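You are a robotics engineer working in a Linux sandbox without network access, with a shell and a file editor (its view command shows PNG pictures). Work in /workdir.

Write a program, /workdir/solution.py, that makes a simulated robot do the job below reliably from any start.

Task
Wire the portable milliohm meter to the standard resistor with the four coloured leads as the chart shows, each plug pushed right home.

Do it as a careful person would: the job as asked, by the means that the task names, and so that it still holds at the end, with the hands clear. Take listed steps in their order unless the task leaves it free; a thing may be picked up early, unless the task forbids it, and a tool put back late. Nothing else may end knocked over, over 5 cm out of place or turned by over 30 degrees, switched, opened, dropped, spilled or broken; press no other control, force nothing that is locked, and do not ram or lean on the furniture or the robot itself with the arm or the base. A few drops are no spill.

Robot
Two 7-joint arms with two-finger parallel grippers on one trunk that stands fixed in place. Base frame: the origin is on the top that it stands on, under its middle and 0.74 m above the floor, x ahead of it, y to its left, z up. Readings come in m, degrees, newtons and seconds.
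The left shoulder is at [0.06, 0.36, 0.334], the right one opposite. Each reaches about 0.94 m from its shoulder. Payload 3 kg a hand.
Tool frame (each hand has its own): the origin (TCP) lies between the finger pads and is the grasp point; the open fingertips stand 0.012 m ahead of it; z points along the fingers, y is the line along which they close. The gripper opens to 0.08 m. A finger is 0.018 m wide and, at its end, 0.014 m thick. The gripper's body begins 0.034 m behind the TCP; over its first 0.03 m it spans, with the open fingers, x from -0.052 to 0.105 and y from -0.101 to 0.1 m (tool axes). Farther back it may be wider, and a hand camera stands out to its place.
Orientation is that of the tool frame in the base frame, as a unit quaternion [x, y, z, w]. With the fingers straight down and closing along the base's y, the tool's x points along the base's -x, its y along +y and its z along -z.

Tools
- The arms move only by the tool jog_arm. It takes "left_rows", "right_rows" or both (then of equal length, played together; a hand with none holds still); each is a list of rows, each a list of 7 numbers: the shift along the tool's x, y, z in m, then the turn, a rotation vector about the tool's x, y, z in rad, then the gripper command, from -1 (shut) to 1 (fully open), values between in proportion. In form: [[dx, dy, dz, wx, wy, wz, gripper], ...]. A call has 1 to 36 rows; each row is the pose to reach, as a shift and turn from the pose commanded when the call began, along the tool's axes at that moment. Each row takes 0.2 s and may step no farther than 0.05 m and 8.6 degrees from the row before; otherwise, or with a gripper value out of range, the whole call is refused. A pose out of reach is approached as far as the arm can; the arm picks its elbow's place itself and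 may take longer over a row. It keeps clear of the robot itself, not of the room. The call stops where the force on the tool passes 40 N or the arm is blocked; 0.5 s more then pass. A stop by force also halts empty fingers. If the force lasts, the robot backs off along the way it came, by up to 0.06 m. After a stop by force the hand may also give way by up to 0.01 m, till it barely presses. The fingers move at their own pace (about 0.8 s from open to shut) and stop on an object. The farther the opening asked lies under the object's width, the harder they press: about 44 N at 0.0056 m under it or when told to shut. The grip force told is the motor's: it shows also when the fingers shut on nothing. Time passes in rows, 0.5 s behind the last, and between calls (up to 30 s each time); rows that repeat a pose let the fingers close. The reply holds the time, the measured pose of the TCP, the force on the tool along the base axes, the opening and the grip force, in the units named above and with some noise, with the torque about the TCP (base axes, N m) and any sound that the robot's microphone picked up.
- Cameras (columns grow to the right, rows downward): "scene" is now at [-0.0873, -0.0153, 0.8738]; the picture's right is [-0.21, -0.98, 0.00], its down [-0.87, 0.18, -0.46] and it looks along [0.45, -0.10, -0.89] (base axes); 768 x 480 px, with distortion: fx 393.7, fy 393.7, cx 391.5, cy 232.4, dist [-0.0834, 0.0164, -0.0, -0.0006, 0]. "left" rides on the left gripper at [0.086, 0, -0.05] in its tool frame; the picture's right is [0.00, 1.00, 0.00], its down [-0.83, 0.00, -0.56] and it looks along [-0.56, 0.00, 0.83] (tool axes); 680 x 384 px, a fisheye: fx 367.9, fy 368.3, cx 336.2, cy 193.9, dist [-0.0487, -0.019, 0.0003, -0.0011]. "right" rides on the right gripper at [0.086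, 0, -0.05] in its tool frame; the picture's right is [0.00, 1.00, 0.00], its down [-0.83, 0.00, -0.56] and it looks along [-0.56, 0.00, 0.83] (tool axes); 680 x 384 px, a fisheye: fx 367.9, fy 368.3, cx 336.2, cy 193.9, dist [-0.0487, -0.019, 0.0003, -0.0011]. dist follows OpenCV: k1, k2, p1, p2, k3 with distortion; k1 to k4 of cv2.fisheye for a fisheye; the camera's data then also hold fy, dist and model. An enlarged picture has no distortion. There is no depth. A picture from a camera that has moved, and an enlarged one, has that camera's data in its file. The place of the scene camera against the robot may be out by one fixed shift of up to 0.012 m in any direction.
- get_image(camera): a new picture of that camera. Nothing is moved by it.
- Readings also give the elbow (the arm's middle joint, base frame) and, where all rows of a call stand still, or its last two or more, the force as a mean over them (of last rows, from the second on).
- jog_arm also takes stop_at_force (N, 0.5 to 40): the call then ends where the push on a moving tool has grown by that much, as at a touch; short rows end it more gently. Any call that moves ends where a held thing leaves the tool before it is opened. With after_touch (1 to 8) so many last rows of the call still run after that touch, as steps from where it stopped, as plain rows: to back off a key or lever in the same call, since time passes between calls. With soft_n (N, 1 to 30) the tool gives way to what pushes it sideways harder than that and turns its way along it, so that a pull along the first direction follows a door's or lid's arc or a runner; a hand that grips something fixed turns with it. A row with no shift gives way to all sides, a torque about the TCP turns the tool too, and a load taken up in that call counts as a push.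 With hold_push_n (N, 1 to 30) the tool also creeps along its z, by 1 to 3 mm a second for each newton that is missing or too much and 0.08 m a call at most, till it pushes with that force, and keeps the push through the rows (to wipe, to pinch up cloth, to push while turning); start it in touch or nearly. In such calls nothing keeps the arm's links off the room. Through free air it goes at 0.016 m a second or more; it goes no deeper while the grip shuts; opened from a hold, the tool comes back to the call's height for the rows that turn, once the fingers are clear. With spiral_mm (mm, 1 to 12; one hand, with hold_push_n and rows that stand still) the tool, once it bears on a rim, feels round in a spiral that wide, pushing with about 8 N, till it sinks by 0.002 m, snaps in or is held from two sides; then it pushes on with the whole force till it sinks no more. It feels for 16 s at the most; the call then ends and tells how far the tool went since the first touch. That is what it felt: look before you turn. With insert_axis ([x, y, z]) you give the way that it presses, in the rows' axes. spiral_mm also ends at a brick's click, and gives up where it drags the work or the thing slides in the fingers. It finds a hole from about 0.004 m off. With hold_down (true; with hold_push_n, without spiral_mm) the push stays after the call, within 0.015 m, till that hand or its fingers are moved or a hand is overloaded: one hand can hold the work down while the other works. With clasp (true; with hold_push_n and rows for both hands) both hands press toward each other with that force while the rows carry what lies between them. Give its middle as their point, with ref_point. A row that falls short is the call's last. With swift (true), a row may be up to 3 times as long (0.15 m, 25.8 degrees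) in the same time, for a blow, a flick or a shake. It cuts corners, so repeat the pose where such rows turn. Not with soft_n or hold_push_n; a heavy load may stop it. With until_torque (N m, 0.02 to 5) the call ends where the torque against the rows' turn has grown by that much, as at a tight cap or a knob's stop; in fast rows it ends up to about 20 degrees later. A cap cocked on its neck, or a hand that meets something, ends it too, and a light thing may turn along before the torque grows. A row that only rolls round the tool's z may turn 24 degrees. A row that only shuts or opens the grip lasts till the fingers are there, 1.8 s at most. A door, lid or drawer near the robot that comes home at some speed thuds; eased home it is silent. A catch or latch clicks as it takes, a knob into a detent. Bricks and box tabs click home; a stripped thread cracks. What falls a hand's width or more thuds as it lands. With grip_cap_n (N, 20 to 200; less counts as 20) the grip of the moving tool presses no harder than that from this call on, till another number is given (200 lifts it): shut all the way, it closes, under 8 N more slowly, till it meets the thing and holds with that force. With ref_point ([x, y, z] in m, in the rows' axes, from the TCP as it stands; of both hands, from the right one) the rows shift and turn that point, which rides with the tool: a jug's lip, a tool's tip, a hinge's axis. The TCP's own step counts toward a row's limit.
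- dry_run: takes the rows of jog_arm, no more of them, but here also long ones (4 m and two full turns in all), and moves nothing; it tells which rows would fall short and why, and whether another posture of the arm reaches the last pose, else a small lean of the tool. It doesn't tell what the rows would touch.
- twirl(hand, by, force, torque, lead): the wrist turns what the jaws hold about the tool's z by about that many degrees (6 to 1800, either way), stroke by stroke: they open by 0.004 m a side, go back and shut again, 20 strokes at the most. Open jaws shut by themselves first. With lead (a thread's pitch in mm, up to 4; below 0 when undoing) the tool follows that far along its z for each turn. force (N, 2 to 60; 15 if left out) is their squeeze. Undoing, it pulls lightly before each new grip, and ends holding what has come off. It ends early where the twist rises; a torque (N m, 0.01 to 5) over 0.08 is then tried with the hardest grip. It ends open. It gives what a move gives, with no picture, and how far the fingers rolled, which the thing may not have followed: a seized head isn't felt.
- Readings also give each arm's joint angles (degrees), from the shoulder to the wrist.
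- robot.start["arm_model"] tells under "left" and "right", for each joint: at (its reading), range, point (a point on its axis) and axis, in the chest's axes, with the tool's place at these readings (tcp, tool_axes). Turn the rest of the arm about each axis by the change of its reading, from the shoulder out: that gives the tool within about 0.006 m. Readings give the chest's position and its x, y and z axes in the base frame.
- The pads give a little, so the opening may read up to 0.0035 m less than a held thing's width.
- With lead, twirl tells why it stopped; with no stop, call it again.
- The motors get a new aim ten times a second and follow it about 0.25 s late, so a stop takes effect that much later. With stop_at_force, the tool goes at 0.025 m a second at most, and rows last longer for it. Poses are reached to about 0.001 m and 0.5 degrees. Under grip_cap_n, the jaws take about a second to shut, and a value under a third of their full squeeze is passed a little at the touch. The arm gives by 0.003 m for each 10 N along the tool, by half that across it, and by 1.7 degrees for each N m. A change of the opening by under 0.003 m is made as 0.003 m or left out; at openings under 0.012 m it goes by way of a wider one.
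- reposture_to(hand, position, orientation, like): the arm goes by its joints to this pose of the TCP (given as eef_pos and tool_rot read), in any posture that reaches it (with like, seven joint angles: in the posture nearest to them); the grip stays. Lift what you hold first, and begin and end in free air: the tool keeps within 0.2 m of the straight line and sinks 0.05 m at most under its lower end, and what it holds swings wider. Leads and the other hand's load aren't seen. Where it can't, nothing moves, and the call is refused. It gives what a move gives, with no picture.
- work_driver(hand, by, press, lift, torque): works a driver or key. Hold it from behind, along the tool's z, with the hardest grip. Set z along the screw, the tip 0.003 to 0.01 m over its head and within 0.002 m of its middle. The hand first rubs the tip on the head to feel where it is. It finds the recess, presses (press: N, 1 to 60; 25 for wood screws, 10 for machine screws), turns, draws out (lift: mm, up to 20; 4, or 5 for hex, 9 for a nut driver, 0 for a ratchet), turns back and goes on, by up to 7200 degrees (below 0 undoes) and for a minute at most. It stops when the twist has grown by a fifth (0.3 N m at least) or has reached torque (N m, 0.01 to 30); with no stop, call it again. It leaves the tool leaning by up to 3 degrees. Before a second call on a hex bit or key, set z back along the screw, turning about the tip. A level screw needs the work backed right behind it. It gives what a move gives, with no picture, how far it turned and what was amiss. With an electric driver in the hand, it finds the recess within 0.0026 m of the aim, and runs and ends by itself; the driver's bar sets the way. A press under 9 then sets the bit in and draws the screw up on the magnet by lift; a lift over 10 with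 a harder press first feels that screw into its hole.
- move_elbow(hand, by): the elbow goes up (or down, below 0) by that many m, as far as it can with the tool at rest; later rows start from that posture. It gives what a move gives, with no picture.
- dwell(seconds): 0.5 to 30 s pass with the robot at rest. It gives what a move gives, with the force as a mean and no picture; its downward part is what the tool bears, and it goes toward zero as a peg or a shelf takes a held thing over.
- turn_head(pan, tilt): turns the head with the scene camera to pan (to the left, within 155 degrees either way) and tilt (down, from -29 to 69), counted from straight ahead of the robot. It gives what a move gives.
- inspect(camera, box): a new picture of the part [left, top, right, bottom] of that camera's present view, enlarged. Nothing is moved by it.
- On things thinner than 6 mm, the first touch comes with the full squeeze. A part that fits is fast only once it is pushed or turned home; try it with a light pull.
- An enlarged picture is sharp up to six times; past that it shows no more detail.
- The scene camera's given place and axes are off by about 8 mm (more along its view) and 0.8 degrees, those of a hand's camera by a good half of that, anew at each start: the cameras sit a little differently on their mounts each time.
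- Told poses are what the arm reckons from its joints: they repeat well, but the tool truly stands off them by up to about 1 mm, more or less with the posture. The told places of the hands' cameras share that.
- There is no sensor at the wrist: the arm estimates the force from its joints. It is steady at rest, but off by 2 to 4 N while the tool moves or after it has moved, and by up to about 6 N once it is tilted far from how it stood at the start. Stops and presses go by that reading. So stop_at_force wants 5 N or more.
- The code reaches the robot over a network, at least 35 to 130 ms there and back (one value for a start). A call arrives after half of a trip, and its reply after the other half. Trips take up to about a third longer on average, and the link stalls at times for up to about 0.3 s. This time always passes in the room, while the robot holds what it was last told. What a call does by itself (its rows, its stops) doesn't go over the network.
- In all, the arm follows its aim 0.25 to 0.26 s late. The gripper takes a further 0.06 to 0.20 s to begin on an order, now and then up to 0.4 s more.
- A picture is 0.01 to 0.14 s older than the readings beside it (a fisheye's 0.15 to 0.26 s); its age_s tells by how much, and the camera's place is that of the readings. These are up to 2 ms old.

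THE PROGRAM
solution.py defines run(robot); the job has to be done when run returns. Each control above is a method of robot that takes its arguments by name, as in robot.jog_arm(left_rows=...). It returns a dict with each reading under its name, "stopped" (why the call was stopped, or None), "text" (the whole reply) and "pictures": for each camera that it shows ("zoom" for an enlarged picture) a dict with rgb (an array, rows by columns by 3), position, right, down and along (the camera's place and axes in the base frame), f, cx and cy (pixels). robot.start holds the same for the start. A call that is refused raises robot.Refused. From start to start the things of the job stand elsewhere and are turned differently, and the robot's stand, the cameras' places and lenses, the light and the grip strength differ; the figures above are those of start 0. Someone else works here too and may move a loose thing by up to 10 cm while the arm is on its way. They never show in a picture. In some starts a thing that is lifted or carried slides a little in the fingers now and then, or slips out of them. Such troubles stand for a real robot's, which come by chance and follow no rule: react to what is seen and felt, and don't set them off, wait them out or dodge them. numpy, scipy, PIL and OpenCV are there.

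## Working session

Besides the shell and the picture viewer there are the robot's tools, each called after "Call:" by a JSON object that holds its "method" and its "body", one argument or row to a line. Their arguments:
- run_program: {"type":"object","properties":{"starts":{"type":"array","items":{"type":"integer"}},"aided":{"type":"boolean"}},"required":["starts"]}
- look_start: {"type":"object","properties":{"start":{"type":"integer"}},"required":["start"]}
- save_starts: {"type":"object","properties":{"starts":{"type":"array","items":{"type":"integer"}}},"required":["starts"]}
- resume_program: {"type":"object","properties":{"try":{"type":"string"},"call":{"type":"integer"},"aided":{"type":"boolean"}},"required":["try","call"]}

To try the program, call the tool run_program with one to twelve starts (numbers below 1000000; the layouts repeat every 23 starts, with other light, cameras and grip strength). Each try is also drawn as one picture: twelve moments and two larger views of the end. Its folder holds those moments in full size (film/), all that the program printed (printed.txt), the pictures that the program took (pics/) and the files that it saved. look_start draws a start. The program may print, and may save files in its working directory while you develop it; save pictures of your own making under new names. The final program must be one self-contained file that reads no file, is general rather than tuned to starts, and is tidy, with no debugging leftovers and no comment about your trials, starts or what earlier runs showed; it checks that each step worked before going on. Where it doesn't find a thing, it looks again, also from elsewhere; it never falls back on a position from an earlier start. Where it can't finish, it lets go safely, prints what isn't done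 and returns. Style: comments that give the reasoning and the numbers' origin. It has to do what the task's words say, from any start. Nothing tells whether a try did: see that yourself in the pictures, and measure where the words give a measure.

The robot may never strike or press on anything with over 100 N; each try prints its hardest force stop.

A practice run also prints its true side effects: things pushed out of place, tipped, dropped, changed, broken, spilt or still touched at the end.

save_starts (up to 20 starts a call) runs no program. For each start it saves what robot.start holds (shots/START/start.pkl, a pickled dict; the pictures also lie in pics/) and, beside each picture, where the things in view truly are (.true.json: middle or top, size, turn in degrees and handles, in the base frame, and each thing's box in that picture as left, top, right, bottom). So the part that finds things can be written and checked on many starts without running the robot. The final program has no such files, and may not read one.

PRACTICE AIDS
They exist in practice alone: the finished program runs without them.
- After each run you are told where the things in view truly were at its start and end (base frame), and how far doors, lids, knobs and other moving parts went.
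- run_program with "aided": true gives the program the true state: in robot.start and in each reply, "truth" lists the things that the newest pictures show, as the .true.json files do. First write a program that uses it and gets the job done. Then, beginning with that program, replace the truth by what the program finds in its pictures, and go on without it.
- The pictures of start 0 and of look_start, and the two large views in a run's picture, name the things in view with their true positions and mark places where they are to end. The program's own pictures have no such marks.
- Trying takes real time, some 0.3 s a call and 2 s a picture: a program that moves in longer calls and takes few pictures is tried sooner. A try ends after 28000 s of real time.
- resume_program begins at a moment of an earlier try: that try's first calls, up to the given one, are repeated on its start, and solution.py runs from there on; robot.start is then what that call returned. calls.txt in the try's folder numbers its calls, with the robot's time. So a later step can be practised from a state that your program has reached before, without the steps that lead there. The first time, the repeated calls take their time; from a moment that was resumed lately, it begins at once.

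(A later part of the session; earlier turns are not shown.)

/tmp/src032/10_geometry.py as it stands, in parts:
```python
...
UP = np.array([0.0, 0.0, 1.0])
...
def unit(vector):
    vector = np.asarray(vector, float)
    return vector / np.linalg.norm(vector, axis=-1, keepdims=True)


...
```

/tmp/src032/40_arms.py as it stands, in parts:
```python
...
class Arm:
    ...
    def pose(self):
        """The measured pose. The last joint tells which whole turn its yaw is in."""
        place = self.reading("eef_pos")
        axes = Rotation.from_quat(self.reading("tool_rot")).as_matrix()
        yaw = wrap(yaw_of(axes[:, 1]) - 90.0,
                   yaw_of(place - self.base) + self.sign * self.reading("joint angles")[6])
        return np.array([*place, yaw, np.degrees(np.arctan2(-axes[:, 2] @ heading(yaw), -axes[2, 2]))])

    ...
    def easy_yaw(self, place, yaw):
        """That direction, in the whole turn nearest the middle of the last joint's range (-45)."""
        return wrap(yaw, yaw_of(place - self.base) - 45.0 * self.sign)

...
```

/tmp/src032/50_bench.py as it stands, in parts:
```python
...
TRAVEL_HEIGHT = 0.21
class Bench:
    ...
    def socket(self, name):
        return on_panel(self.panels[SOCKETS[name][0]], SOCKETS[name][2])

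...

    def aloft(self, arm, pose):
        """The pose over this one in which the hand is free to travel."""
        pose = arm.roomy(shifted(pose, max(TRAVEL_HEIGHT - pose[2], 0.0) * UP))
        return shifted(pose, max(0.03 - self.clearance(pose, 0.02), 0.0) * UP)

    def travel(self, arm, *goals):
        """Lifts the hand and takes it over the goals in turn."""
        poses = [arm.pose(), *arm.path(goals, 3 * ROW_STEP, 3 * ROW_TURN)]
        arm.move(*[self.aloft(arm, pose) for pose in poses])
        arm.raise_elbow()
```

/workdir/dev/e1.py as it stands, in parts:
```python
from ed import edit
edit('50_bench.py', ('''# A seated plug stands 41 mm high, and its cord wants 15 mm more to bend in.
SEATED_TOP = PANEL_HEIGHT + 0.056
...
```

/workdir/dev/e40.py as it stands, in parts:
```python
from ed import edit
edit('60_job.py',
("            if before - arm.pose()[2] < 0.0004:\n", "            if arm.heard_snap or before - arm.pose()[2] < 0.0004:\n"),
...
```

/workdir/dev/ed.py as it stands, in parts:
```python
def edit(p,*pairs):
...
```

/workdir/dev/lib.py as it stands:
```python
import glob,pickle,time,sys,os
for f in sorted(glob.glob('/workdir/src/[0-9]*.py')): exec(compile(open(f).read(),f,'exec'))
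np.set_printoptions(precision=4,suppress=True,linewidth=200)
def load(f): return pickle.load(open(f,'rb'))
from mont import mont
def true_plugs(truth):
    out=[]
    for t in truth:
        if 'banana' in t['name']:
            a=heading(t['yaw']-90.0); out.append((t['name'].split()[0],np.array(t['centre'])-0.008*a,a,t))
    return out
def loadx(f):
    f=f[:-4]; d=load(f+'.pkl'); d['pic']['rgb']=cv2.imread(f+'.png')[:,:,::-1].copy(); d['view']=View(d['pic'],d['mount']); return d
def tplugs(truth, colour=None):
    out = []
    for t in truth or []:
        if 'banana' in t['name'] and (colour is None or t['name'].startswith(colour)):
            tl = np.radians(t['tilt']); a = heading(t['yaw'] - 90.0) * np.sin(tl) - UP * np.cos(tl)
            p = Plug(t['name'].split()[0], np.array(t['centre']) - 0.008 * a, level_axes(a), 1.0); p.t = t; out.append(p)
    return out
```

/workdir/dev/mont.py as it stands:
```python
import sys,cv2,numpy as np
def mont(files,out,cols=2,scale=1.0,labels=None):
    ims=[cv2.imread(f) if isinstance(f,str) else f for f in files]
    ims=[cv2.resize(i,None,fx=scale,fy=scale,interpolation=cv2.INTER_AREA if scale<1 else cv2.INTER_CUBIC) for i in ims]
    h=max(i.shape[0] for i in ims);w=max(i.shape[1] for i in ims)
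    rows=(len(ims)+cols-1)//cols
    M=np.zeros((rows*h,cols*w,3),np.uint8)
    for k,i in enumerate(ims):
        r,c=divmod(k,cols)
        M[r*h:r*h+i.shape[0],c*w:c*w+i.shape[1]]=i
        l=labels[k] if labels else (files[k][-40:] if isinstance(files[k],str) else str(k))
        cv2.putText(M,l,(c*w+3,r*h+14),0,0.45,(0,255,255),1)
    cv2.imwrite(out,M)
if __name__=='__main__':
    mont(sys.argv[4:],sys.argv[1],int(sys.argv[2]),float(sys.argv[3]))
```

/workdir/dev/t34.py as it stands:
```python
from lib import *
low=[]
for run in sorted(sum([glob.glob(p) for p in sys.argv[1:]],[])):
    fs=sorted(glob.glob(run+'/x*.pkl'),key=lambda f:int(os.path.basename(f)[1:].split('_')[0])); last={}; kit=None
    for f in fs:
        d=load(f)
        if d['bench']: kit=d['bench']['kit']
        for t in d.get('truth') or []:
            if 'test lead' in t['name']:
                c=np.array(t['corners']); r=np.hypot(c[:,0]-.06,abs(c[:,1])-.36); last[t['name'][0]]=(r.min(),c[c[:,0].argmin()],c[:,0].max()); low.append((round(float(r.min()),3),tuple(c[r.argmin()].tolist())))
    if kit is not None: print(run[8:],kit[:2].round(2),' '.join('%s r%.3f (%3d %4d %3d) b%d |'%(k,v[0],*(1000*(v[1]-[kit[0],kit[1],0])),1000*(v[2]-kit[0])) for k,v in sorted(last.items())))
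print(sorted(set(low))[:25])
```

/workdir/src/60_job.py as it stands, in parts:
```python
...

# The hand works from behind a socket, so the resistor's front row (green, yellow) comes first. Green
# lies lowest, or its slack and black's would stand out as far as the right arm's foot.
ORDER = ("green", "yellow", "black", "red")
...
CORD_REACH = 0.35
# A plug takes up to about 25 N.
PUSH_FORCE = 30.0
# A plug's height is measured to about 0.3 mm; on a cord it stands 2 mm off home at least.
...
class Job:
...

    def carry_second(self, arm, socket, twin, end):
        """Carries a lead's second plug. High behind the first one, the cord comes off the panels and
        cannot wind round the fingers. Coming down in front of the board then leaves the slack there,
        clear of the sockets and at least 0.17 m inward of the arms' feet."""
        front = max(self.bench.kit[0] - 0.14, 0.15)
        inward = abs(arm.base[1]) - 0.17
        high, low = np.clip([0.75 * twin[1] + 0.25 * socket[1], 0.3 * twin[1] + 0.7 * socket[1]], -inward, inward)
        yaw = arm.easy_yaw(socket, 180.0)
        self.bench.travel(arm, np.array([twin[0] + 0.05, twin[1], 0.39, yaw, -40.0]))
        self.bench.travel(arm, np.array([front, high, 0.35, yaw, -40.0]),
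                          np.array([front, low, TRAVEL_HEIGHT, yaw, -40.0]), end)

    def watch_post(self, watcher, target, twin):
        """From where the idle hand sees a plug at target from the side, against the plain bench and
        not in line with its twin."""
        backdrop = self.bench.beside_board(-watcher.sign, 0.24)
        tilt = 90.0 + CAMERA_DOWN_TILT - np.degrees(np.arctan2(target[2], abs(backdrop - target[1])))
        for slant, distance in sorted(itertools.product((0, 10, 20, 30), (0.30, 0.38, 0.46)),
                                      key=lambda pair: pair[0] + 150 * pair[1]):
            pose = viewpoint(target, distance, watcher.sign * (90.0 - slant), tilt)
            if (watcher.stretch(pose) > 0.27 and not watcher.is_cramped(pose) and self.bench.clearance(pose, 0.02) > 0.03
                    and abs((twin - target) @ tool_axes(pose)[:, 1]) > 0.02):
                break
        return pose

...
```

Call:
{"method": "run_program", "body": {
  "starts": [5,7,19,21,28,30,42,44,51,53,65,67],
  "aided": true
}}

```text
start 5: the program ran to its end; ended at 795 s after 477 calls; force stops 0; side effects: none; picture: runs/034_start5/film.png
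truly, at the start (base frame, m): yellow test lead middle [0.235, 0.277, 0.003]; yellow banana plug middle [0.093, 0.215, 0.006], turned -59.0 degrees; yellow banana plug middle [0.114, 0.18, 0.006], turned -59.0 degrees; red test lead middle [0.41, 0.195, 0.003]; red banana plug middle [0.28, 0.254, 0.006], turned -84.0 degrees; red banana plug middle [0.284, 0.214, 0.006], turned -84.0 degrees; black test lead middle [0.331, -0.59, 0.003]; black banana plug middle [0.178, -0.561, 0.006], turned -93.0 degrees; black banana plug middle [0.176, -0.601, 0.006], turned -93.0 degrees; green test lead middle [0.41, -0.679, 0.003]; green banana plug middle [0.262, -0.634, 0.006], turned -99.0 degrees; green banana plug middle [0.255, -0.673, 0.006], turned -99.0 degrees; wiring chart middle [0.591, -0.157, 0.133], turned -89.0 degrees; standard resistor middle [0.267, -0.31, 0.04], turned -90.0 degrees; four-wire kit board middle [0.322, -0.19, 0.006], turned -90.0 degrees; portable milliohm meter middle [0.267, -0.1, 0.04], turned -90.0 degrees
truly, at the end (base frame, m): yellow test lead middle [0.178, -0.185, 0.083]; yellow banana plug middle [0.239, -0.27, 0.075], turned -93.0 degrees; yellow banana plug middle [0.232, -0.078, 0.075], turned 94.0 degrees; red test lead middle [0.41, 0.193, 0.003]; red banana plug middle [0.276, 0.243, 0.006], turned -80.0 degrees; red banana plug middle [0.284, 0.214, 0.006], turned -85.0 degrees; black test lead middle [0.291, -0.269, 0.08]; black banana plug middle [0.232, -0.168, 0.075], turned -90.0 degrees; black banana plug middle [0.297, -0.35, 0.075], turned 91.0 degrees; green test lead middle [0.226, -0.26, 0.092]; green banana plug middle [0.239, -0.35, 0.075], turned 91.0 degrees; green banana plug middle [0.232, -0.123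, 0.075], turned -178.0 degrees
truly, parts that move: tumble drum turns from 0 (shut) to 360 (open) degrees: 0 at the start, 0 to 0 on the way, 0 at the end

start 7: the program ran to its end; ended at 666 s after 419 calls; force stops 0; side effects: none; picture: runs/034_start7/film.png
truly, at the start (base frame, m): yellow test lead middle [0.407, 0.351, 0.003]; yellow banana plug middle [0.26, 0.3, 0.006], turned -63.0 degrees; yellow banana plug middle [0.278, 0.264, 0.006], turned -63.0 degrees; red test lead middle [0.236, 0.225, 0.003]; red banana plug middle [0.081, 0.229, 0.006], turned -84.0 degrees; red banana plug middle [0.085, 0.189, 0.006], turned -84.0 degrees; black test lead middle [0.246, -0.664, 0.003]; black banana plug middle [0.14, -0.554, 0.006], turned -124.0 degrees; black banana plug middle [0.107, -0.59, 0.006], turned -117.0 degrees; green test lead middle [0.293, -0.642, 0.004]; green banana plug middle [0.143, -0.636, 0.006], turned -78.0 degrees; green banana plug middle [0.139, -0.681, 0.006], turned -87.0 degrees; wiring chart middle [0.589, -0.15, 0.133], turned -90.0 degrees; notebook middle [0.585, 0.255, 0.007], turned 2.0 degrees; portable milliohm meter middle [0.267, -0.1, 0.04], turned -90.0 degrees; four-wire kit board middle [0.322, -0.19, 0.006], turned -90.0 degrees
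truly, at the end (base frame, m): yellow test lead middle [0.178, -0.185, 0.083]; yellow banana plug middle [0.239, -0.27, 0.075], turned -92.0 degrees; yellow banana plug middle [0.232, -0.078, 0.075], turned 93.0 degrees; red test lead middle [0.238, 0.225, 0.003]; red banana plug middle [0.081, 0.229, 0.006], turned -86.0 degrees; red banana plug middle [0.089, 0.19, 0.006], turned -84.0 degrees; black test lead middle [0.208, -0.238, 0.109]; black banana plug middle [0.232, -0.168, 0.075], turned 0.0 degrees; black banana plug middle [0.297, -0.35, 0.075], turned 88.0 degrees; green test lead middle [0.218, -0.265, 0.093]; green banana plug middle [0.239, -0.35, 0.075], turned 90.0 degrees; green banana plug middle [0.232, -0.123, 0.075], turned -178.0 degrees
truly, parts that move: tumble drum turns from 0 (shut) to 360 (open) degrees: 0 at the start, 0 to 0 on the way, 0 at the end

start 19: the program ran to its end; ended at 851 s after 501 calls; force stops 0; side effects: none; picture: runs/034_start19/film.png
truly, at the start (base frame, m): yellow test lead middle [0.235, 0.134, 0.003]; yellow banana plug middle [0.111, 0.227, 0.006], turned -119.0 degrees; yellow banana plug middle [0.091, 0.192, 0.006], turned -119.0 degrees; red test lead middle [0.42, 0.209, 0.003]; red banana plug middle [0.312, 0.252, 0.006], turned -129.0 degrees; red banana plug middle [0.287, 0.221, 0.006], turned -128.0 degrees; black test lead middle [0.24, -0.647, 0.003]; black banana plug middle [0.107, -0.592, 0.006], turned -123.0 degrees; black banana plug middle [0.085, -0.626, 0.006], turned -123.0 degrees; green test lead middle [0.35, -0.762, 0.003]; green banana plug middle [0.227, -0.669, 0.006], turned -120.0 degrees; green banana plug middle [0.207, -0.704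, 0.006], turned -120.0 degrees; standard resistor middle [0.267, -0.31, 0.04], turned -90.0 degrees; wiring chart middle [0.589, -0.15, 0.133], turned -90.0 degrees; four-wire kit board middle [0.322, -0.19, 0.006], turned -90.0 degrees; portable milliohm meter middle [0.267, -0.1, 0.04], turned -90.0 degrees
truly, at the end (base frame, m): yellow test lead middle [0.176, -0.184, 0.082]; yellow banana plug middle [0.239, -0.27, 0.075], turned -92.0 degrees; yellow banana plug middle [0.232, -0.078, 0.075], turned 94.0 degrees; red test lead middle [0.42, 0.209, 0.003]; red banana plug middle [0.312, 0.252, 0.006], turned -128.0 degrees; red banana plug middle [0.287, 0.221, 0.006], turned -129.0 degrees; black test lead middle [0.241, -0.258, 0.121]; black banana plug middle [0.297, -0.35, 0.075], turned 91.0 degrees; black banana plug middle [0.232, -0.167, 0.075], turned 91.0 degrees; green test lead middle [0.245, -0.264, 0.088]; green banana plug middle [0.239, -0.35, 0.075], turned 95.0 degrees; green banana plug middle [0.232, -0.122, 0.075], turned -176.0 degrees
truly, parts that move: tumble drum turns from 0 (shut) to 360 (open) degrees: 0 at the start, 0 to 0 on the way, 0 at the end

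start 21: the program ran to its end; ended at 921 s after 570 calls; force stops 0; side effects: none; picture: runs/034_start21/film.png
truly, at the start (base frame, m): yellow test lead middle [0.251, 0.188, 0.003]; yellow banana plug middle [0.106, 0.241, 0.006], turned -103.0 degrees; yellow banana plug middle [0.097, 0.202, 0.006], turned -103.0 degrees; red test lead middle [0.328, 0.291, 0.003]; red banana plug middle [0.184, 0.234, 0.007], turned -61.0 degrees; red banana plug middle [0.202, 0.199, 0.006], turned -61.0 degrees; black test lead middle [0.346, -0.614, 0.003]; black banana plug middle [0.204, -0.547, 0.006], turned -104.0 degrees; black banana plug middle [0.195, -0.588, 0.006], turned -106.0 degrees; green test lead middle [0.219, -0.59, 0.003]; green banana plug middle [0.068, -0.629, 0.006], turned -68.0 degrees; green banana plug middle [0.084, -0.666, 0.006], turned -68.0 degrees; wiring chart middle [0.589, -0.15, 0.133], turned -90.0 degrees; portable milliohm meter middle [0.267, -0.1, 0.04], turned -90.0 degrees; four-wire kit board middle [0.322, -0.19, 0.006], turned -90.0 degrees; notebook middle [0.585, 0.255, 0.007], turned 2.0 degrees
truly, at the end (base frame, m): yellow test lead middle [0.17, -0.18, 0.079]; yellow banana plug middle [0.239, -0.27, 0.075], turned -3.0 degrees; yellow banana plug middle [0.232, -0.078, 0.075], turned 96.0 degrees; red test lead middle [0.321, 0.287, 0.003]; red banana plug middle [0.171, 0.257, 0.006], turned -70.0 degrees; red banana plug middle [0.182, 0.211, 0.006], turned -70.0 degrees; black test lead middle [0.237, -0.296, 0.123]; black banana plug middle [0.297, -0.35, 0.075], turned 179.0 degrees; black banana plug middle [0.232, -0.168, 0.075], turned 0.0 degrees; green test lead middle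 [0.178, -0.24, 0.085]; green banana plug middle [0.232, -0.123, 0.075], turned 2.0 degrees; green banana plug middle [0.239, -0.35, 0.075], turned 85.0 degrees
truly, parts that move: tumble drum turns from 0 (shut) to 360 (open) degrees: 0 at the start, 0 to 0 on the way, 0 at the end

start 28: the program ran to its end; ended at 745 s after 465 calls; force stops 0; side effects: none; picture: runs/034_start28/film.png
truly, at the start (base frame, m): yellow test lead middle [0.235, 0.277, 0.003]; yellow banana plug middle [0.093, 0.215, 0.006], turned -59.0 degrees; yellow banana plug middle [0.114, 0.18, 0.006], turned -59.0 degrees; red test lead middle [0.41, 0.195, 0.003]; red banana plug middle [0.28, 0.254, 0.006], turned -84.0 degrees; red banana plug middle [0.284, 0.214, 0.006], turned -84.0 degrees; black test lead middle [0.331, -0.59, 0.003]; black banana plug middle [0.178, -0.561, 0.006], turned -93.0 degrees; black banana plug middle [0.176, -0.601, 0.006], turned -93.0 degrees; green test lead middle [0.41, -0.679, 0.003]; green banana plug middle [0.262, -0.634, 0.006], turned -99.0 degrees; green banana plug middle [0.255, -0.673, 0.006], turned -99.0 degrees; wiring chart middle [0.591, -0.157, 0.133], turned -89.0 degrees; portable milliohm meter middle [0.267, -0.1, 0.04], turned -90.0 degrees; four-wire kit board middle [0.322, -0.19, 0.006], turned -90.0 degrees
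truly, at the end (base frame, m): yellow test lead middle [0.177, -0.184, 0.083]; yellow banana plug middle [0.239, -0.27, 0.075], turned -92.0 degrees; yellow banana plug middle [0.232, -0.078, 0.075], turned 93.0 degrees; red test lead middle [0.41, 0.192, 0.003]; red banana plug middle [0.275, 0.238, 0.006], turned -81.0 degrees; red banana plug middle [0.284, 0.215, 0.006], turned -86.0 degrees; black test lead middle [0.29, -0.282, 0.092]; black banana plug middle [0.232, -0.168, 0.075], turned 0.0 degrees; black banana plug middle [0.297, -0.35, 0.075], turned 90.0 degrees; green test lead middle [0.226, -0.264, 0.093]; green banana plug middle [0.239, -0.35, 0.075], turned 91.0 degrees; green banana plug middle [0.232, -0.123, 0.075], turned -178.0 degrees
truly, parts that move: tumble drum turns from 0 (shut) to 360 (open) degrees: 0 at the start, 0 to 0 on the way, 0 at the end

start 30: the program ran to its end; ended at 727 s after 447 calls; force stops 0; side effects: none; picture: runs/034_start30/film.png
truly, at the start (base frame, m): yellow test lead middle [0.407, 0.351, 0.003]; yellow banana plug middle [0.26, 0.3, 0.006], turned -63.0 degrees; yellow banana plug middle [0.278, 0.264, 0.006], turned -63.0 degrees; red test lead middle [0.236, 0.225, 0.003]; red banana plug middle [0.081, 0.229, 0.006], turned -84.0 degrees; red banana plug middle [0.085, 0.189, 0.006], turned -84.0 degrees; black test lead middle [0.246, -0.664, 0.003]; black banana plug middle [0.14, -0.554, 0.006], turned -124.0 degrees; black banana plug middle [0.107, -0.59, 0.006], turned -117.0 degrees; green test lead middle [0.293, -0.642, 0.004]; green banana plug middle [0.143, -0.636, 0.006], turned -78.0 degrees; green banana plug middle [0.139, -0.681, 0.006],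 turned -87.0 degrees; wiring chart middle [0.589, -0.15, 0.133], turned -90.0 degrees; portable milliohm meter middle [0.267, -0.1, 0.04], turned -90.0 degrees; four-wire kit board middle [0.322, -0.19, 0.006], turned -90.0 degrees; notebook middle [0.585, 0.255, 0.007], turned 2.0 degrees
truly, at the end (base frame, m): yellow test lead middle [0.179, -0.194, 0.111]; yellow banana plug middle [0.239, -0.27, 0.075], turned -92.0 degrees; yellow banana plug middle [0.232, -0.078, 0.075], turned 94.0 degrees; red test lead middle [0.23, 0.227, 0.003]; red banana plug middle [0.073, 0.228, 0.006], turned -84.0 degrees; red banana plug middle [0.082, 0.189, 0.006], turned -84.0 degrees; black test lead middle [0.186, -0.235, 0.095]; black banana plug middle [0.297, -0.35, 0.075], turned 89.0 degrees; black banana plug middle [0.232, -0.168, 0.075], turned -180.0 degrees; green test lead middle [0.178, -0.233, 0.08]; green banana plug middle [0.239, -0.35, 0.075], turned 86.0 degrees; green banana plug middle [0.232, -0.123, 0.075], turned -89.0 degrees
truly, parts that move: tumble drum turns from 0 (shut) to 360 (open) degrees: 0 at the start, 0 to 0 on the way, 0 at the end

start 42: the program ran to its end; ended at 780 s after 492 calls; force stops 0; side effects: none; picture: runs/034_start42/film.png
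truly, at the start (base frame, m): yellow test lead middle [0.235, 0.134, 0.003]; yellow banana plug middle [0.111, 0.227, 0.006], turned -119.0 degrees; yellow banana plug middle [0.091, 0.192, 0.006], turned -119.0 degrees; red test lead middle [0.42, 0.209, 0.003]; red banana plug middle [0.312, 0.252, 0.006], turned -129.0 degrees; red banana plug middle [0.287, 0.221, 0.006], turned -128.0 degrees; black test lead middle [0.24, -0.647, 0.003]; black banana plug middle [0.107, -0.592, 0.006], turned -123.0 degrees; black banana plug middle [0.085, -0.626, 0.006], turned -123.0 degrees; green test lead middle [0.35, -0.762, 0.003]; green banana plug middle [0.227, -0.669, 0.006], turned -120.0 degrees; green banana plug middle [0.207, -0.704, 0.006], turned -120.0 degrees; wiring chart middle [0.589, -0.15, 0.133], turned -90.0 degrees; portable milliohm meter middle [0.267, -0.1, 0.04], turned -90.0 degrees; notebook middle [0.585, 0.255, 0.007], turned 2.0 degrees; four-wire kit board middle [0.322, -0.19, 0.006], turned -90.0 degrees
truly, at the end (base frame, m): yellow test lead middle [0.253, -0.15, 0.087]; yellow banana plug middle [0.239, -0.27, 0.075], turned -3.0 degrees; yellow banana plug middle [0.232, -0.077, 0.075], turned 87.0 degrees; red test lead middle [0.42, 0.209, 0.003]; red banana plug middle [0.312, 0.252, 0.006], turned -129.0 degrees; red banana plug middle [0.287, 0.221, 0.006], turned -129.0 degrees; black test lead middle [0.246, -0.244, 0.115]; black banana plug middle [0.297, -0.35, 0.075], turned 90.0 degrees; black banana plug middle [0.232, -0.167, 0.075], turned 91.0 degrees; green test lead middle [0.228, -0.267, 0.092]; green banana plug middle [0.239, -0.35, 0.075], turned 92.0 degrees; green banana plug middle [0.232, -0.122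, 0.075], turned -177.0 degrees
truly, parts that move: tumble drum turns from 0 (shut) to 360 (open) degrees: 0 at the start, 0 to 0 on the way, 0 at the end

start 44: the program ran to its end; ended at 903 s after 527 calls; force stops 0; side effects: none; picture: runs/034_start44/film.png
truly, at the start (base frame, m): yellow test lead middle [0.251, 0.188, 0.003]; yellow banana plug middle [0.106, 0.241, 0.006], turned -103.0 degrees; yellow banana plug middle [0.097, 0.202, 0.006], turned -103.0 degrees; red test lead middle [0.328, 0.291, 0.003]; red banana plug middle [0.184, 0.234, 0.007], turned -61.0 degrees; red banana plug middle [0.202, 0.199, 0.006], turned -61.0 degrees; black test lead middle [0.346, -0.614, 0.003]; black banana plug middle [0.204, -0.547, 0.006], turned -104.0 degrees; black banana plug middle [0.195, -0.588, 0.006], turned -106.0 degrees; green test lead middle [0.219, -0.59, 0.003]; green banana plug middle [0.068, -0.629, 0.006], turned -68.0 degrees; green banana plug middle [0.084, -0.666, 0.006], turned -68.0 degrees; wiring chart middle [0.589, -0.15, 0.133], turned -90.0 degrees; portable milliohm meter middle [0.267, -0.1, 0.04], turned -90.0 degrees; four-wire kit board middle [0.322, -0.19, 0.006], turned -90.0 degrees
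truly, at the end (base frame, m): yellow test lead middle [0.173, -0.183, 0.076]; yellow banana plug middle [0.239, -0.27, 0.075], turned -2.0 degrees; yellow banana plug middle [0.232, -0.078, 0.075], turned 96.0 degrees; red test lead middle [0.321, 0.286, 0.003]; red banana plug middle [0.171, 0.257, 0.006], turned -70.0 degrees; red banana plug middle [0.182, 0.211, 0.006], turned -70.0 degrees; black test lead middle [0.205, -0.246, 0.103]; black banana plug middle [0.232, -0.167, 0.075], turned 2.0 degrees; black banana plug middle [0.297, -0.35, 0.075], turned 89.0 degrees; green test lead middle [0.189, -0.243, 0.072]; green banana plug middle [0.232, -0.123, 0.075], turned 93.0 degrees; green banana plug middle [0.239, -0.35, 0.075], turned 96.0 degrees
truly, parts that move: tumble drum turns from 0 (shut) to 360 (open) degrees: 0 at the start, 0 to 0 on the way, 0 at the end

start 51: the program ran to its end; ended at 719 s after 445 calls; force stops 0; side effects: none; picture: runs/034_start51/film.png
truly, at the start (base frame, m): yellow test lead middle [0.235, 0.277, 0.003]; yellow banana plug middle [0.093, 0.215, 0.006], turned -59.0 degrees; yellow banana plug middle [0.114, 0.18, 0.006], turned -59.0 degrees; red test lead middle [0.41, 0.195, 0.003]; red banana plug middle [0.28, 0.254, 0.006], turned -84.0 degrees; red banana plug middle [0.284, 0.214, 0.006], turned -84.0 degrees; black test lead middle [0.331, -0.59, 0.003]; black banana plug middle [0.178, -0.561, 0.006], turned -93.0 degrees; black banana plug middle [0.176, -0.601, 0.006], turned -93.0 degrees; green test lead middle [0.41, -0.679, 0.003]; green banana plug middle [0.262, -0.634, 0.006], turned -99.0 degrees; green banana plug middle [0.255, -0.673, 0.006], turned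 -99.0 degrees; wiring chart middle [0.591, -0.157, 0.133], turned -89.0 degrees; standard resistor middle [0.267, -0.31, 0.04], turned -90.0 degrees; four-wire kit board middle [0.322, -0.19, 0.006], turned -90.0 degrees; notebook middle [0.585, 0.255, 0.007], turned 2.0 degrees
truly, at the end (base frame, m): yellow test lead middle [0.181, -0.187, 0.083]; yellow banana plug middle [0.239, -0.27, 0.075], turned -91.0 degrees; yellow banana plug middle [0.232, -0.078, 0.075], turned 94.0 degrees; red test lead middle [0.41, 0.193, 0.003]; red banana plug middle [0.276, 0.241, 0.006], turned -80.0 degrees; red banana plug middle [0.284, 0.215, 0.006], turned -85.0 degrees; black test lead middle [0.219, -0.246, 0.087]; black banana plug middle [0.232, -0.168, 0.075], turned 0.0 degrees; black banana plug middle [0.297, -0.35, 0.075], turned 89.0 degrees; green test lead middle [0.17, -0.229, 0.088]; green banana plug middle [0.232, -0.123, 0.075], turned -88.0 degrees; green banana plug middle [0.239, -0.35, 0.075], turned 86.0 degrees
truly, parts that move: tumble drum turns from 0 (shut) to 360 (open) degrees: 0 at the start, 0 to 0 on the way, 0 at the end

start 53: the program ran to its end; ended at 720 s after 455 calls; force stops 0; side effects: none; picture: runs/034_start53/film.png
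truly, at the start (base frame, m): yellow test lead middle [0.407, 0.351, 0.003]; yellow banana plug middle [0.26, 0.3, 0.006], turned -63.0 degrees; yellow banana plug middle [0.278, 0.264, 0.006], turned -63.0 degrees; red test lead middle [0.236, 0.225, 0.003]; red banana plug middle [0.081, 0.229, 0.006], turned -84.0 degrees; red banana plug middle [0.085, 0.189, 0.006], turned -84.0 degrees; black test lead middle [0.246, -0.664, 0.003]; black banana plug middle [0.14, -0.554, 0.006], turned -124.0 degrees; black banana plug middle [0.107, -0.59, 0.006], turned -117.0 degrees; green test lead middle [0.293, -0.642, 0.004]; green banana plug middle [0.143, -0.636, 0.006], turned -78.0 degrees; green banana plug middle [0.139, -0.681, 0.006], turned -87.0 degrees; wiring chart middle [0.589, -0.15, 0.133], turned -90.0 degrees
truly, at the end (base frame, m): yellow test lead middle [0.18, -0.195, 0.11]; yellow banana plug middle [0.239, -0.27, 0.075], turned -91.0 degrees; yellow banana plug middle [0.232, -0.078, 0.075], turned 94.0 degrees; red test lead middle [0.231, 0.227, 0.003]; red banana plug middle [0.077, 0.229, 0.006], turned -85.0 degrees; red banana plug middle [0.08, 0.189, 0.006], turned -85.0 degrees; black test lead middle [0.186, -0.238, 0.094]; black banana plug middle [0.297, -0.35, 0.075], turned 89.0 degrees; black banana plug middle [0.232, -0.168, 0.075], turned 180.0 degrees; green test lead middle [0.179, -0.233, 0.077]; green banana plug middle [0.239, -0.35, 0.075], turned 86.0 degrees; green banana plug middle [0.232, -0.123, 0.075], turned -89.0 degrees
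truly, parts that move: tumble drum turns from 0 (shut) to 360 (open) degrees: 0 at the start, 0 to 0 on the way, 0 at the end

start 65: the program ran to its end; ended at 733 s after 457 calls; force stops 0; side effects: none; picture: runs/034_start65/film.png
truly, at the start (base frame, m): yellow test lead middle [0.235, 0.134, 0.003]; yellow banana plug middle [0.111, 0.227, 0.006], turned -119.0 degrees; yellow banana plug middle [0.091, 0.192, 0.006], turned -119.0 degrees; red test lead middle [0.42, 0.209, 0.003]; red banana plug middle [0.312, 0.252, 0.006], turned -129.0 degrees; red banana plug middle [0.287, 0.221, 0.006], turned -129.0 degrees; black test lead middle [0.24, -0.647, 0.003]; black banana plug middle [0.107, -0.592, 0.006], turned -123.0 degrees; black banana plug middle [0.085, -0.626, 0.006], turned -123.0 degrees; green test lead middle [0.35, -0.762, 0.003]; green banana plug middle [0.227, -0.669, 0.006], turned -120.0 degrees; green banana plug middle [0.207, -0.704, 0.006], turned -120.0 degrees; wiring chart middle [0.589, -0.15, 0.133], turned -90.0 degrees; portable milliohm meter middle [0.267, -0.1, 0.04], turned -90.0 degrees; four-wire kit board middle [0.322, -0.19, 0.006], turned -90.0 degrees
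truly, at the end (base frame, m): yellow test lead middle [0.163, -0.18, 0.086]; yellow banana plug middle [0.232, -0.078, 0.075], turned 93.0 degrees; yellow banana plug middle [0.239, -0.27, 0.075], turned 178.0 degrees; red test lead middle [0.42, 0.209, 0.003]; red banana plug middle [0.312, 0.252, 0.006], turned -129.0 degrees; red banana plug middle [0.287, 0.221, 0.006], turned -129.0 degrees; black test lead middle [0.237, -0.251, 0.119]; black banana plug middle [0.297, -0.35, 0.075], turned 90.0 degrees; black banana plug middle [0.232, -0.168, 0.075], turned 90.0 degrees; green test lead middle [0.229, -0.267, 0.092]; green banana plug middle [0.239, -0.35, 0.075], turned 91.0 degrees; green banana plug middle [0.232, -0.123, 0.075], turned -177.0 degrees
truly, parts that move: tumble drum turns from 0 (shut) to 360 (open) degrees: 0 at the start, 0 to 0 on the way, 0 at the end

start 67: the program ran to its end; ended at 797 s after 477 calls; force stops 0; side effects: none; picture: runs/034_start67/film.png
truly, at the start (base frame, m): yellow test lead middle [0.251, 0.188, 0.003]; yellow banana plug middle [0.106, 0.241, 0.006], turned -103.0 degrees; yellow banana plug middle [0.097, 0.202, 0.006], turned -103.0 degrees; red test lead middle [0.328, 0.291, 0.003]; red banana plug middle [0.184, 0.234, 0.007], turned -61.0 degrees; red banana plug middle [0.202, 0.199, 0.006], turned -61.0 degrees; black test lead middle [0.346, -0.614, 0.003]; black banana plug middle [0.204, -0.547, 0.006], turned -104.0 degrees; black banana plug middle [0.195, -0.588, 0.006], turned -106.0 degrees; green test lead middle [0.219, -0.59, 0.003]; green banana plug middle [0.068, -0.629, 0.006], turned -68.0 degrees; green banana plug middle [0.084, -0.666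, 0.006], turned -68.0 degrees; wiring chart middle [0.589, -0.15, 0.133], turned -90.0 degrees; portable milliohm meter middle [0.267, -0.1, 0.04], turned -90.0 degrees; four-wire kit board middle [0.322, -0.19, 0.006], turned -90.0 degrees
truly, at the end (base frame, m): yellow test lead middle [0.183, -0.189, 0.092]; yellow banana plug middle [0.239, -0.27, 0.075], turned -92.0 degrees; yellow banana plug middle [0.232, -0.078, 0.075], turned 93.0 degrees; red test lead middle [0.321, 0.286, 0.003]; red banana plug middle [0.171, 0.256, 0.006], turned -70.0 degrees; red banana plug middle [0.183, 0.209, 0.006], turned -70.0 degrees; black test lead middle [0.264, -0.277, 0.093]; black banana plug middle [0.232, -0.168, 0.075], turned -90.0 degrees; black banana plug middle [0.297, -0.35, 0.075], turned 91.0 degrees; green test lead middle [0.169, -0.233, 0.087]; green banana plug middle [0.232, -0.123, 0.075], turned 2.0 degrees; green banana plug middle [0.239, -0.35, 0.075], turned 87.0 degrees
truly, parts that move: tumble drum turns from 0 (shut) to 360 (open) degrees: 0 at the start, 0 to 0 on the way, 0 at the end
```

```bash
cd /workdir; python3 - <<'E'
import glob,re,numpy as np
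for d in sorted(glob.glob('runs/034_*')):
    out={}; order=''
    for l in open(d+'/printed.txt'):
        if l.startswith('DRAPE'):
            v=np.array(list(map(int,re.findall(r'-?\d+',l)))); c=v[4:].reshape(-1,3); r=np.hypot(c[:,0]+267-60,c[:,1]-100+360)
            out[v[0]]='c(%3d %4d %3d) r%d'%(*v[1:4],r.min()); order+=str(v[0])
    print(d[9:].ljust(8),order,' | '.join(out[k] for k in sorted(out)))
E
cd dev; python3 t34.py '../runs/034*' | head -12; cd ..; grep -h "^Setb" runs/034*/printed.txt | cut -c1-90 | sort | uniq -c; fs=""; for d in runs/034_start*; do fs="$fs $(ls $d/x*check_kit.png | sort -t x -k2 -n | tail -2 | head -1)"; done; python3 dev/mont.py /tmp/m.png 4 0.55 $fs
```

```text
start19  12340 c(-32 -153 124) r190 | c(-43 -154 123) r192 | c(-37 -156 123) r192 | c(-28 -155 124) r192 | c(-27 -156 124) r193
start21  1234012340 c(-38 -192 125) r144 | c(-58 -174 115) r109 | c(-26 -199 131) r145 | c(-40 -191 125) r144 | c(-26 -196 133) r143
start28  12340 c( 16 -175  97) r220 | c(-60 -138  91) r191 | c(-50 -125 119) r187 | c(  6 -174 101) r213 | c(  7 -178 101) r211
start30  12340 c(-77 -130 102) r151 | c(-80 -140 104) r135 | c(-74 -128 102) r165 | c(-74 -127 102) r166 | c(-75 -129 102) r157
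start42  12340 c(-22 -143 117) r193 | c(-52 -164 119) r174 | c(-29 -153 122) r195 | c(-24 -145 118) r192 | c(-20 -152 117) r203
start44  12340 c(-60 -141 107) r158 | c(-68 -152  95) r114 | c(-53 -143  96) r233 | c(-51 -135  92) r223 | c(-53 -147  98) r234
start5   12340 c( 21 -164  87) r229 | c(-73 -153 108) r104 | c(-71 -153 110) r107 | c( 20 -165  90) r227 | c( 22 -166  89) r227
start51  12340 c(-47 -138  91) r231 | c(-73 -157 103) r107 | c(-61 -141 116) r160 | c(-48 -137  91) r231 | c(-47 -137  91) r231
start53  12340 c(-78 -133  99) r145 | c(-79 -140 102) r135 | c(-82 -150 108) r137 | c(-74 -128  99) r159 | c(-82 -143 104) r123
start65  12340 c(-34 -147 122) r185 | c(-52 -154 122) r186 | c(-38 -155 122) r192 | c(-25 -151 122) r192 | c(-25 -151 122) r189
start67  12340 c( -4 -173  97) r192 | c(-75 -151 113) r104 | c( -2 -185  99) r198 | c(  5 -180  97) r203 | c(  4 -181  97) r202
start7   12340 c(-57 -134 113) r184 | c(-60 -140  93) r159 | c(-50 -135  92) r180 | c(-50 -128 119) r165 | c(-44 -130 117) r227
034_start19 [ 0.27 -0.1 ] b r0.189 (-89 -112 131) b29 | g r0.147 (-60 -271  97) b30 | r r0.298 ( 44  300   6) b238 | y r0.166 (-134 -111  18) b-28 |
034_start21 [ 0.27 -0.1 ] b r0.144 (-64 -244 100) b29 | g r0.121 (-154 -128  29) b-28 | r r0.168 (-67  367   6) b162 | y r0.170 (-162  -96  17) b-28 |
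034_start28 [ 0.27 -0.1 ] b r0.220 (-54  -75 125) b80 | g r0.116 (-90 -264 108) b-27 | r r0.272 ( 39  342   6) b238 | y r0.166 (-130 -112  19) b-27 |
034_start30 [ 0.27 -0.1 ] b r0.140 (-154 -130  50) b29 | g r0.156 (-130 -115  16) b-28 | r r0.136 (-163  330   6) b76 | y r0.147 (-121 -141  67) b-27 |
034_start42 [ 0.27 -0.1 ] b r0.187 (-82 -121 132) b29 | g r0.115 (-92 -261 108) b-28 | r r0.298 ( 44  300   6) b238 | y r0.184 (-62   38  95) b59 |
034_start44 [ 0.27 -0.1 ] b r0.156 (-131 -123  61) b30 | g r0.137 (-142 -138   3) b-28 | r r0.168 (-67  367   6) b163 | y r0.172 (-155  -95  14) b-28 |
034_start5 [ 0.27 -0.1 ] b r0.230 (-56  -71 114) b79 | g r0.119 (-87 -261 103) b-27 | r r0.271 ( 40  348   6) b238 | y r0.165 (-125 -115  20) b-27 |
034_start51 [ 0.27 -0.1 ] b r0.226 (-74  -75 117) b31 | g r0.123 (-169 -123  52) b-27 | r r0.271 ( 39  346   6) b238 | y r0.164 (-123 -117  17) b-27 |
034_start53 [ 0.27 -0.1 ] b r0.134 (-155 -135  47) b29 | g r0.159 (-136 -117  15) b-28 | r r0.138 (-159  331   6) b75 | y r0.148 (-121 -139  70) b-27 |
034_start65 [ 0.27 -0.1 ] b r0.182 (-88 -122 127) b30 | g r0.115 (-91 -261 108) b-27 | r r0.298 ( 45  300   6) b239 | y r0.166 (-174  -68  33) b-27 |
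034_start67 [ 0.27 -0.1 ] b r0.193 (-66  -76 107) b29 | g r0.121 (-168 -128  36) b-28 | r r0.168 (-67  366   6) b162 | y r0.168 (-80 -150 132) b-28 |
034_start7 [ 0.27 -0.1 ] b r0.177 (-124 -103  70) b30 | g r0.111 (-96 -264 105) b-28 | r r0.139 (-156  331   6) b83 | y r0.166 (-131 -111  19) b-28 |
      1 Setback: the black plug has turned too far in the fingers
      1 Setback: the green plug has turned too far in the fingers
      1 Setback: the right arm stopped in row 4 (right hand): the held thing left the tool; the co
      1 Setback: the right arm stopped in row 5 (right hand): the held thing left the tool; the co
```

View /tmp/m.png

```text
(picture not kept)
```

```bash
cd /workdir/dev; cat > e41.py <<'E'
from ed import edit
edit('60_job.py',
(("# The hand works from behind a socket", "ORDER ="), "# The hand works from behind a socket, so the resistor's front row (green, yellow) comes first.\n"),
("# A plug takes up to about 25 N.\n", "# The slack between them stands out to the side by this much; the arms' feet are 0.1 m in radius.\nSLACK_REACH, FOOT_ROOM = 0.14, 0.11\n# A plug takes up to about 25 N.\n"),
(("    def carry_second(", "    def watch_post("), '''    def carry_second(self, arm, socket, twin, end):
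        """Carries a lead's second plug. High behind the first one, the cord comes off the panels and
        cannot wind round the fingers. Coming down in front of the board then leaves the slack there,
        clear of the sockets. Where it would lie against an arm's foot, it is drawn round the back."""
        onward = np.sign(socket[1] - twin[1])
        slack = (socket + twin) / 2 + SLACK_REACH * onward * unit(np.cross(UP, socket - twin))
        if any(np.hypot(*(slack - either.base)[:2]) < FOOT_ROOM for either in self.arms):
            stops = [(twin[0] + 0.17, twin[1] + 0.03 * onward, 0.30),
                     (socket[0] + 0.175, socket[1] + 0.07 * onward, 0.14),
                     (socket[0] + 0.085, socket[1] + 0.09 * onward, 0.16)]
        else:
            # The hand itself stays 0.17 m inward of the feet, and off the mast.
            front, inward = max(self.bench.kit[0] - SLACK_REACH, 0.15), abs(arm.base[1]) - 0.17
            high, low = np.clip(twin[1] + np.multiply((0.25, 0.7), socket[1] - twin[1]), -inward, inward)
            stops = [(front, high, 0.35), (front, low, TRAVEL_HEIGHT), (*end[:2], TRAVEL_HEIGHT)]
        yaw = arm.easy_yaw(socket, 180.0)
        self.bench.travel(arm, np.array([twin[0] + 0.05, twin[1], 0.39, yaw, -40.0]))
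        self.bench.travel(arm, *[np.array([*stop, yaw, -40.0]) for stop in stops], end, height=0.0)

'''))
edit('50_bench.py',
("    def aloft(self, arm, pose):", "    def aloft(self, arm, pose, height):"),
("max(TRAVEL_HEIGHT - pose[2], 0.0) * UP))\n        return", "max(height - pose[2], 0.0) * UP))\n        return"),
('''    def travel(self, arm, *goals):
        """Lifts the hand and takes it over the goals in turn."""''', '''    def travel(self, arm, *goals, height=TRAVEL_HEIGHT):
        """Lifts the hand to that height at least, and takes it over the goals in turn."""'''),
("self.aloft(arm, pose) for", "self.aloft(arm, pose, height) for"))
E
python3 e41.py; cd ..; grep -n "aloft" src/*.py; grep -h CLEAR runs/033_start5/printed.txt; for d in runs/033_start21 runs/032_start53 runs/032_start67; do echo "-- $d"; grep -E "^OPTION|^TOW|^Setb|=====" $d/printed.txt | sed -E 's/ +/ /g' | cut -c1-100; done
```

```text
src/50_bench.py:88:    def aloft(self, arm, pose, height):
src/50_bench.py:96:        arm.move(*[self.aloft(arm, pose, height) for pose in poses])
CLEAR [0.21, 0.09]
CLEAR [0.137, 0.063, 0.058]
CLEAR [0.142, 0.059, 0.082]
CLEAR [0.08, 0.047, 0.053, 0.048]
-- runs/033_start21
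OPTION Plug 2.0 [ 0.204 -0.59 0.006] right 0.0 50.0 0.0
===== black C2 right
OPTION Plug 4.4 [ 0.234 -0.641 0.006] right 0.0 50.0 0.0
Setback: something is in the way at the black lead
OPTION Plug 5.5 [0.523 0.162 0.006] left 0.0 50.0 0.0
Setback: the black plug is not where it was seen
OPTION Plug 9.3 [ 0.239 -0.64 0.006] right 0.0 43.0 0.0
Setback: something is in the way at the black lead
OPTION Plug 12.8 [ 0.241 -0.641 0.006] right 0.0 50.0 0.0
Setback: something is in the way at the black lead
TOW Cord 14.2 [ 0.245 -0.601 0.006] right 0.0 0.0 0.0
OPTION Plug 2.6 [ 0.345 -0.687 0.006] right -12.0 50.0 0.0
===== black I- right
-- runs/032_start53
OPTION Plug 0.7 [ 0.152 -0.634 0.006] right 0.0 50.0 0.0
===== green P2 right
Setback: the right arm stopped in row 4 (right hand): the held thing left the tool; the commanded po
OPTION Plug 1.8 [ 0.136 -0.642 0.006] right 0.0 50.0 0.0
===== green P2 right
Setback: the right arm stopped in row 4 (right hand): the held thing left the tool; the commanded po
OPTION Plug 1.9 [ 0.147 -0.681 0.006] right 0.0 50.0 0.0
===== green P2 right
OPTION Plug 2.2 [ 0.221 -0.682 0.006] right 0.0 50.0 0.0
===== green U- right
OPTION Plug 1.8 [0.285 0.267 0.006] left 0.0 50.0 0.0
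===== yellow U+ left
OPTION Plug 1.9 [0.339 0.259 0.006] left 0.0 50.0 0.0
===== yellow P1 left
OPTION Plug 4.3 [ 0.121 -0.599 0.006] right 0.0 50.0 0.0
Setback: something is in the way at the black lead
OPTION Plug 8.7 [ 0.122 -0.602 0.006] right 0.0 43.0 0.0
Setback: the black plug is not where it was seen
TOW Plug 9.1 [ 0.156 -0.604 0.006] right 180.0 25.0 0.0
Setback: the black plug is not where it was seen
TOW Plug 9.8 [0.091 0.189 0.006] left -25.0 50.0 0.0
OPTION Plug 1.7 [0.365 0.324 0.006] left 0.0 50.0 0.0
===== red I+ left
OPTION Plug 4.8 [0.521 0.162 0.006] left 0.0 50.0 0.0
Setback: the black plug is not where it was seen
OPTION Plug 6.6 [ 0.147 -0.601 0.006] right 0.0 50.0 0.0
===== black C2 right
TOW Plug 5.2 [ 0.215 -0.657 0.006] right 0.0 0.0 0.0
OPTION Plug 2.3 [ 0.316 -0.706 0.006] right 0.0 50.0 0.0
===== black I- right
OPTION Plug 2.1 [0.244 0.266 0.006] left 0.0 50.0 0.0
===== red C1 left
-- runs/032_start67
OPTION Plug 1.3 [ 0.092 -0.663 0.006] right 0.0 50.0 0.0
===== green P2 right
TOW Plug 4.5 [ 0.136 -0.67 0.006] right 0.0 0.0 0.0
OPTION Plug 1.2 [ 0.266 -0.666 0.006] right 0.0 50.0 0.0
===== green U- right
OPTION Plug 2.3 [0.102 0.2 0.006] left 0.0 50.0 0.0
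===== yellow U+ left
OPTION Plug 1.1 [0.285 0.225 0.006] left 0.0 50.0 0.0
===== yellow P1 left
OPTION Plug 4.4 [ 0.101 -0.585 0.006] right 0.0 50.0 0.0
Setback: something is in the way at the black lead
OPTION Plug 5.0 [0.52 0.162 0.006] left 0.0 50.0 0.0
Setback: the black plug is not where it was seen
OPTION Plug 8.0 [ 0.092 -0.584 0.006] right 0.0 43.0 0.0
Setback: something is in the way at the black lead
OPTION Plug 1.1 [0.188 0.213 0.006] left 0.0 50.0 0.0
===== red I+ left
OPTION Plug 12.4 [ 0.098 -0.585 0.006] right 0.0 50.0 0.0
Setback: the black plug is not where it was seen
TOW Cord 15.4 [ 0.191 -0.646 0.006] right 0.0 0.0 0.0
OPTION Plug 2.2 [ 0.161 -0.581 0.006] right 0.0 50.0 0.0
===== black C2 right
OPTION Plug 1.4 [ 0.265 -0.655 0.006] right 0.0 50.0 0.0
===== black I- right
TOW Plug 4.2 [0.31 0.128 0.006] left 0.0 0.0 0.0
OPTION Plug 2.3 [0.384 0.29 0.006] left 0.0 50.0 0.0
===== red C1 left
```

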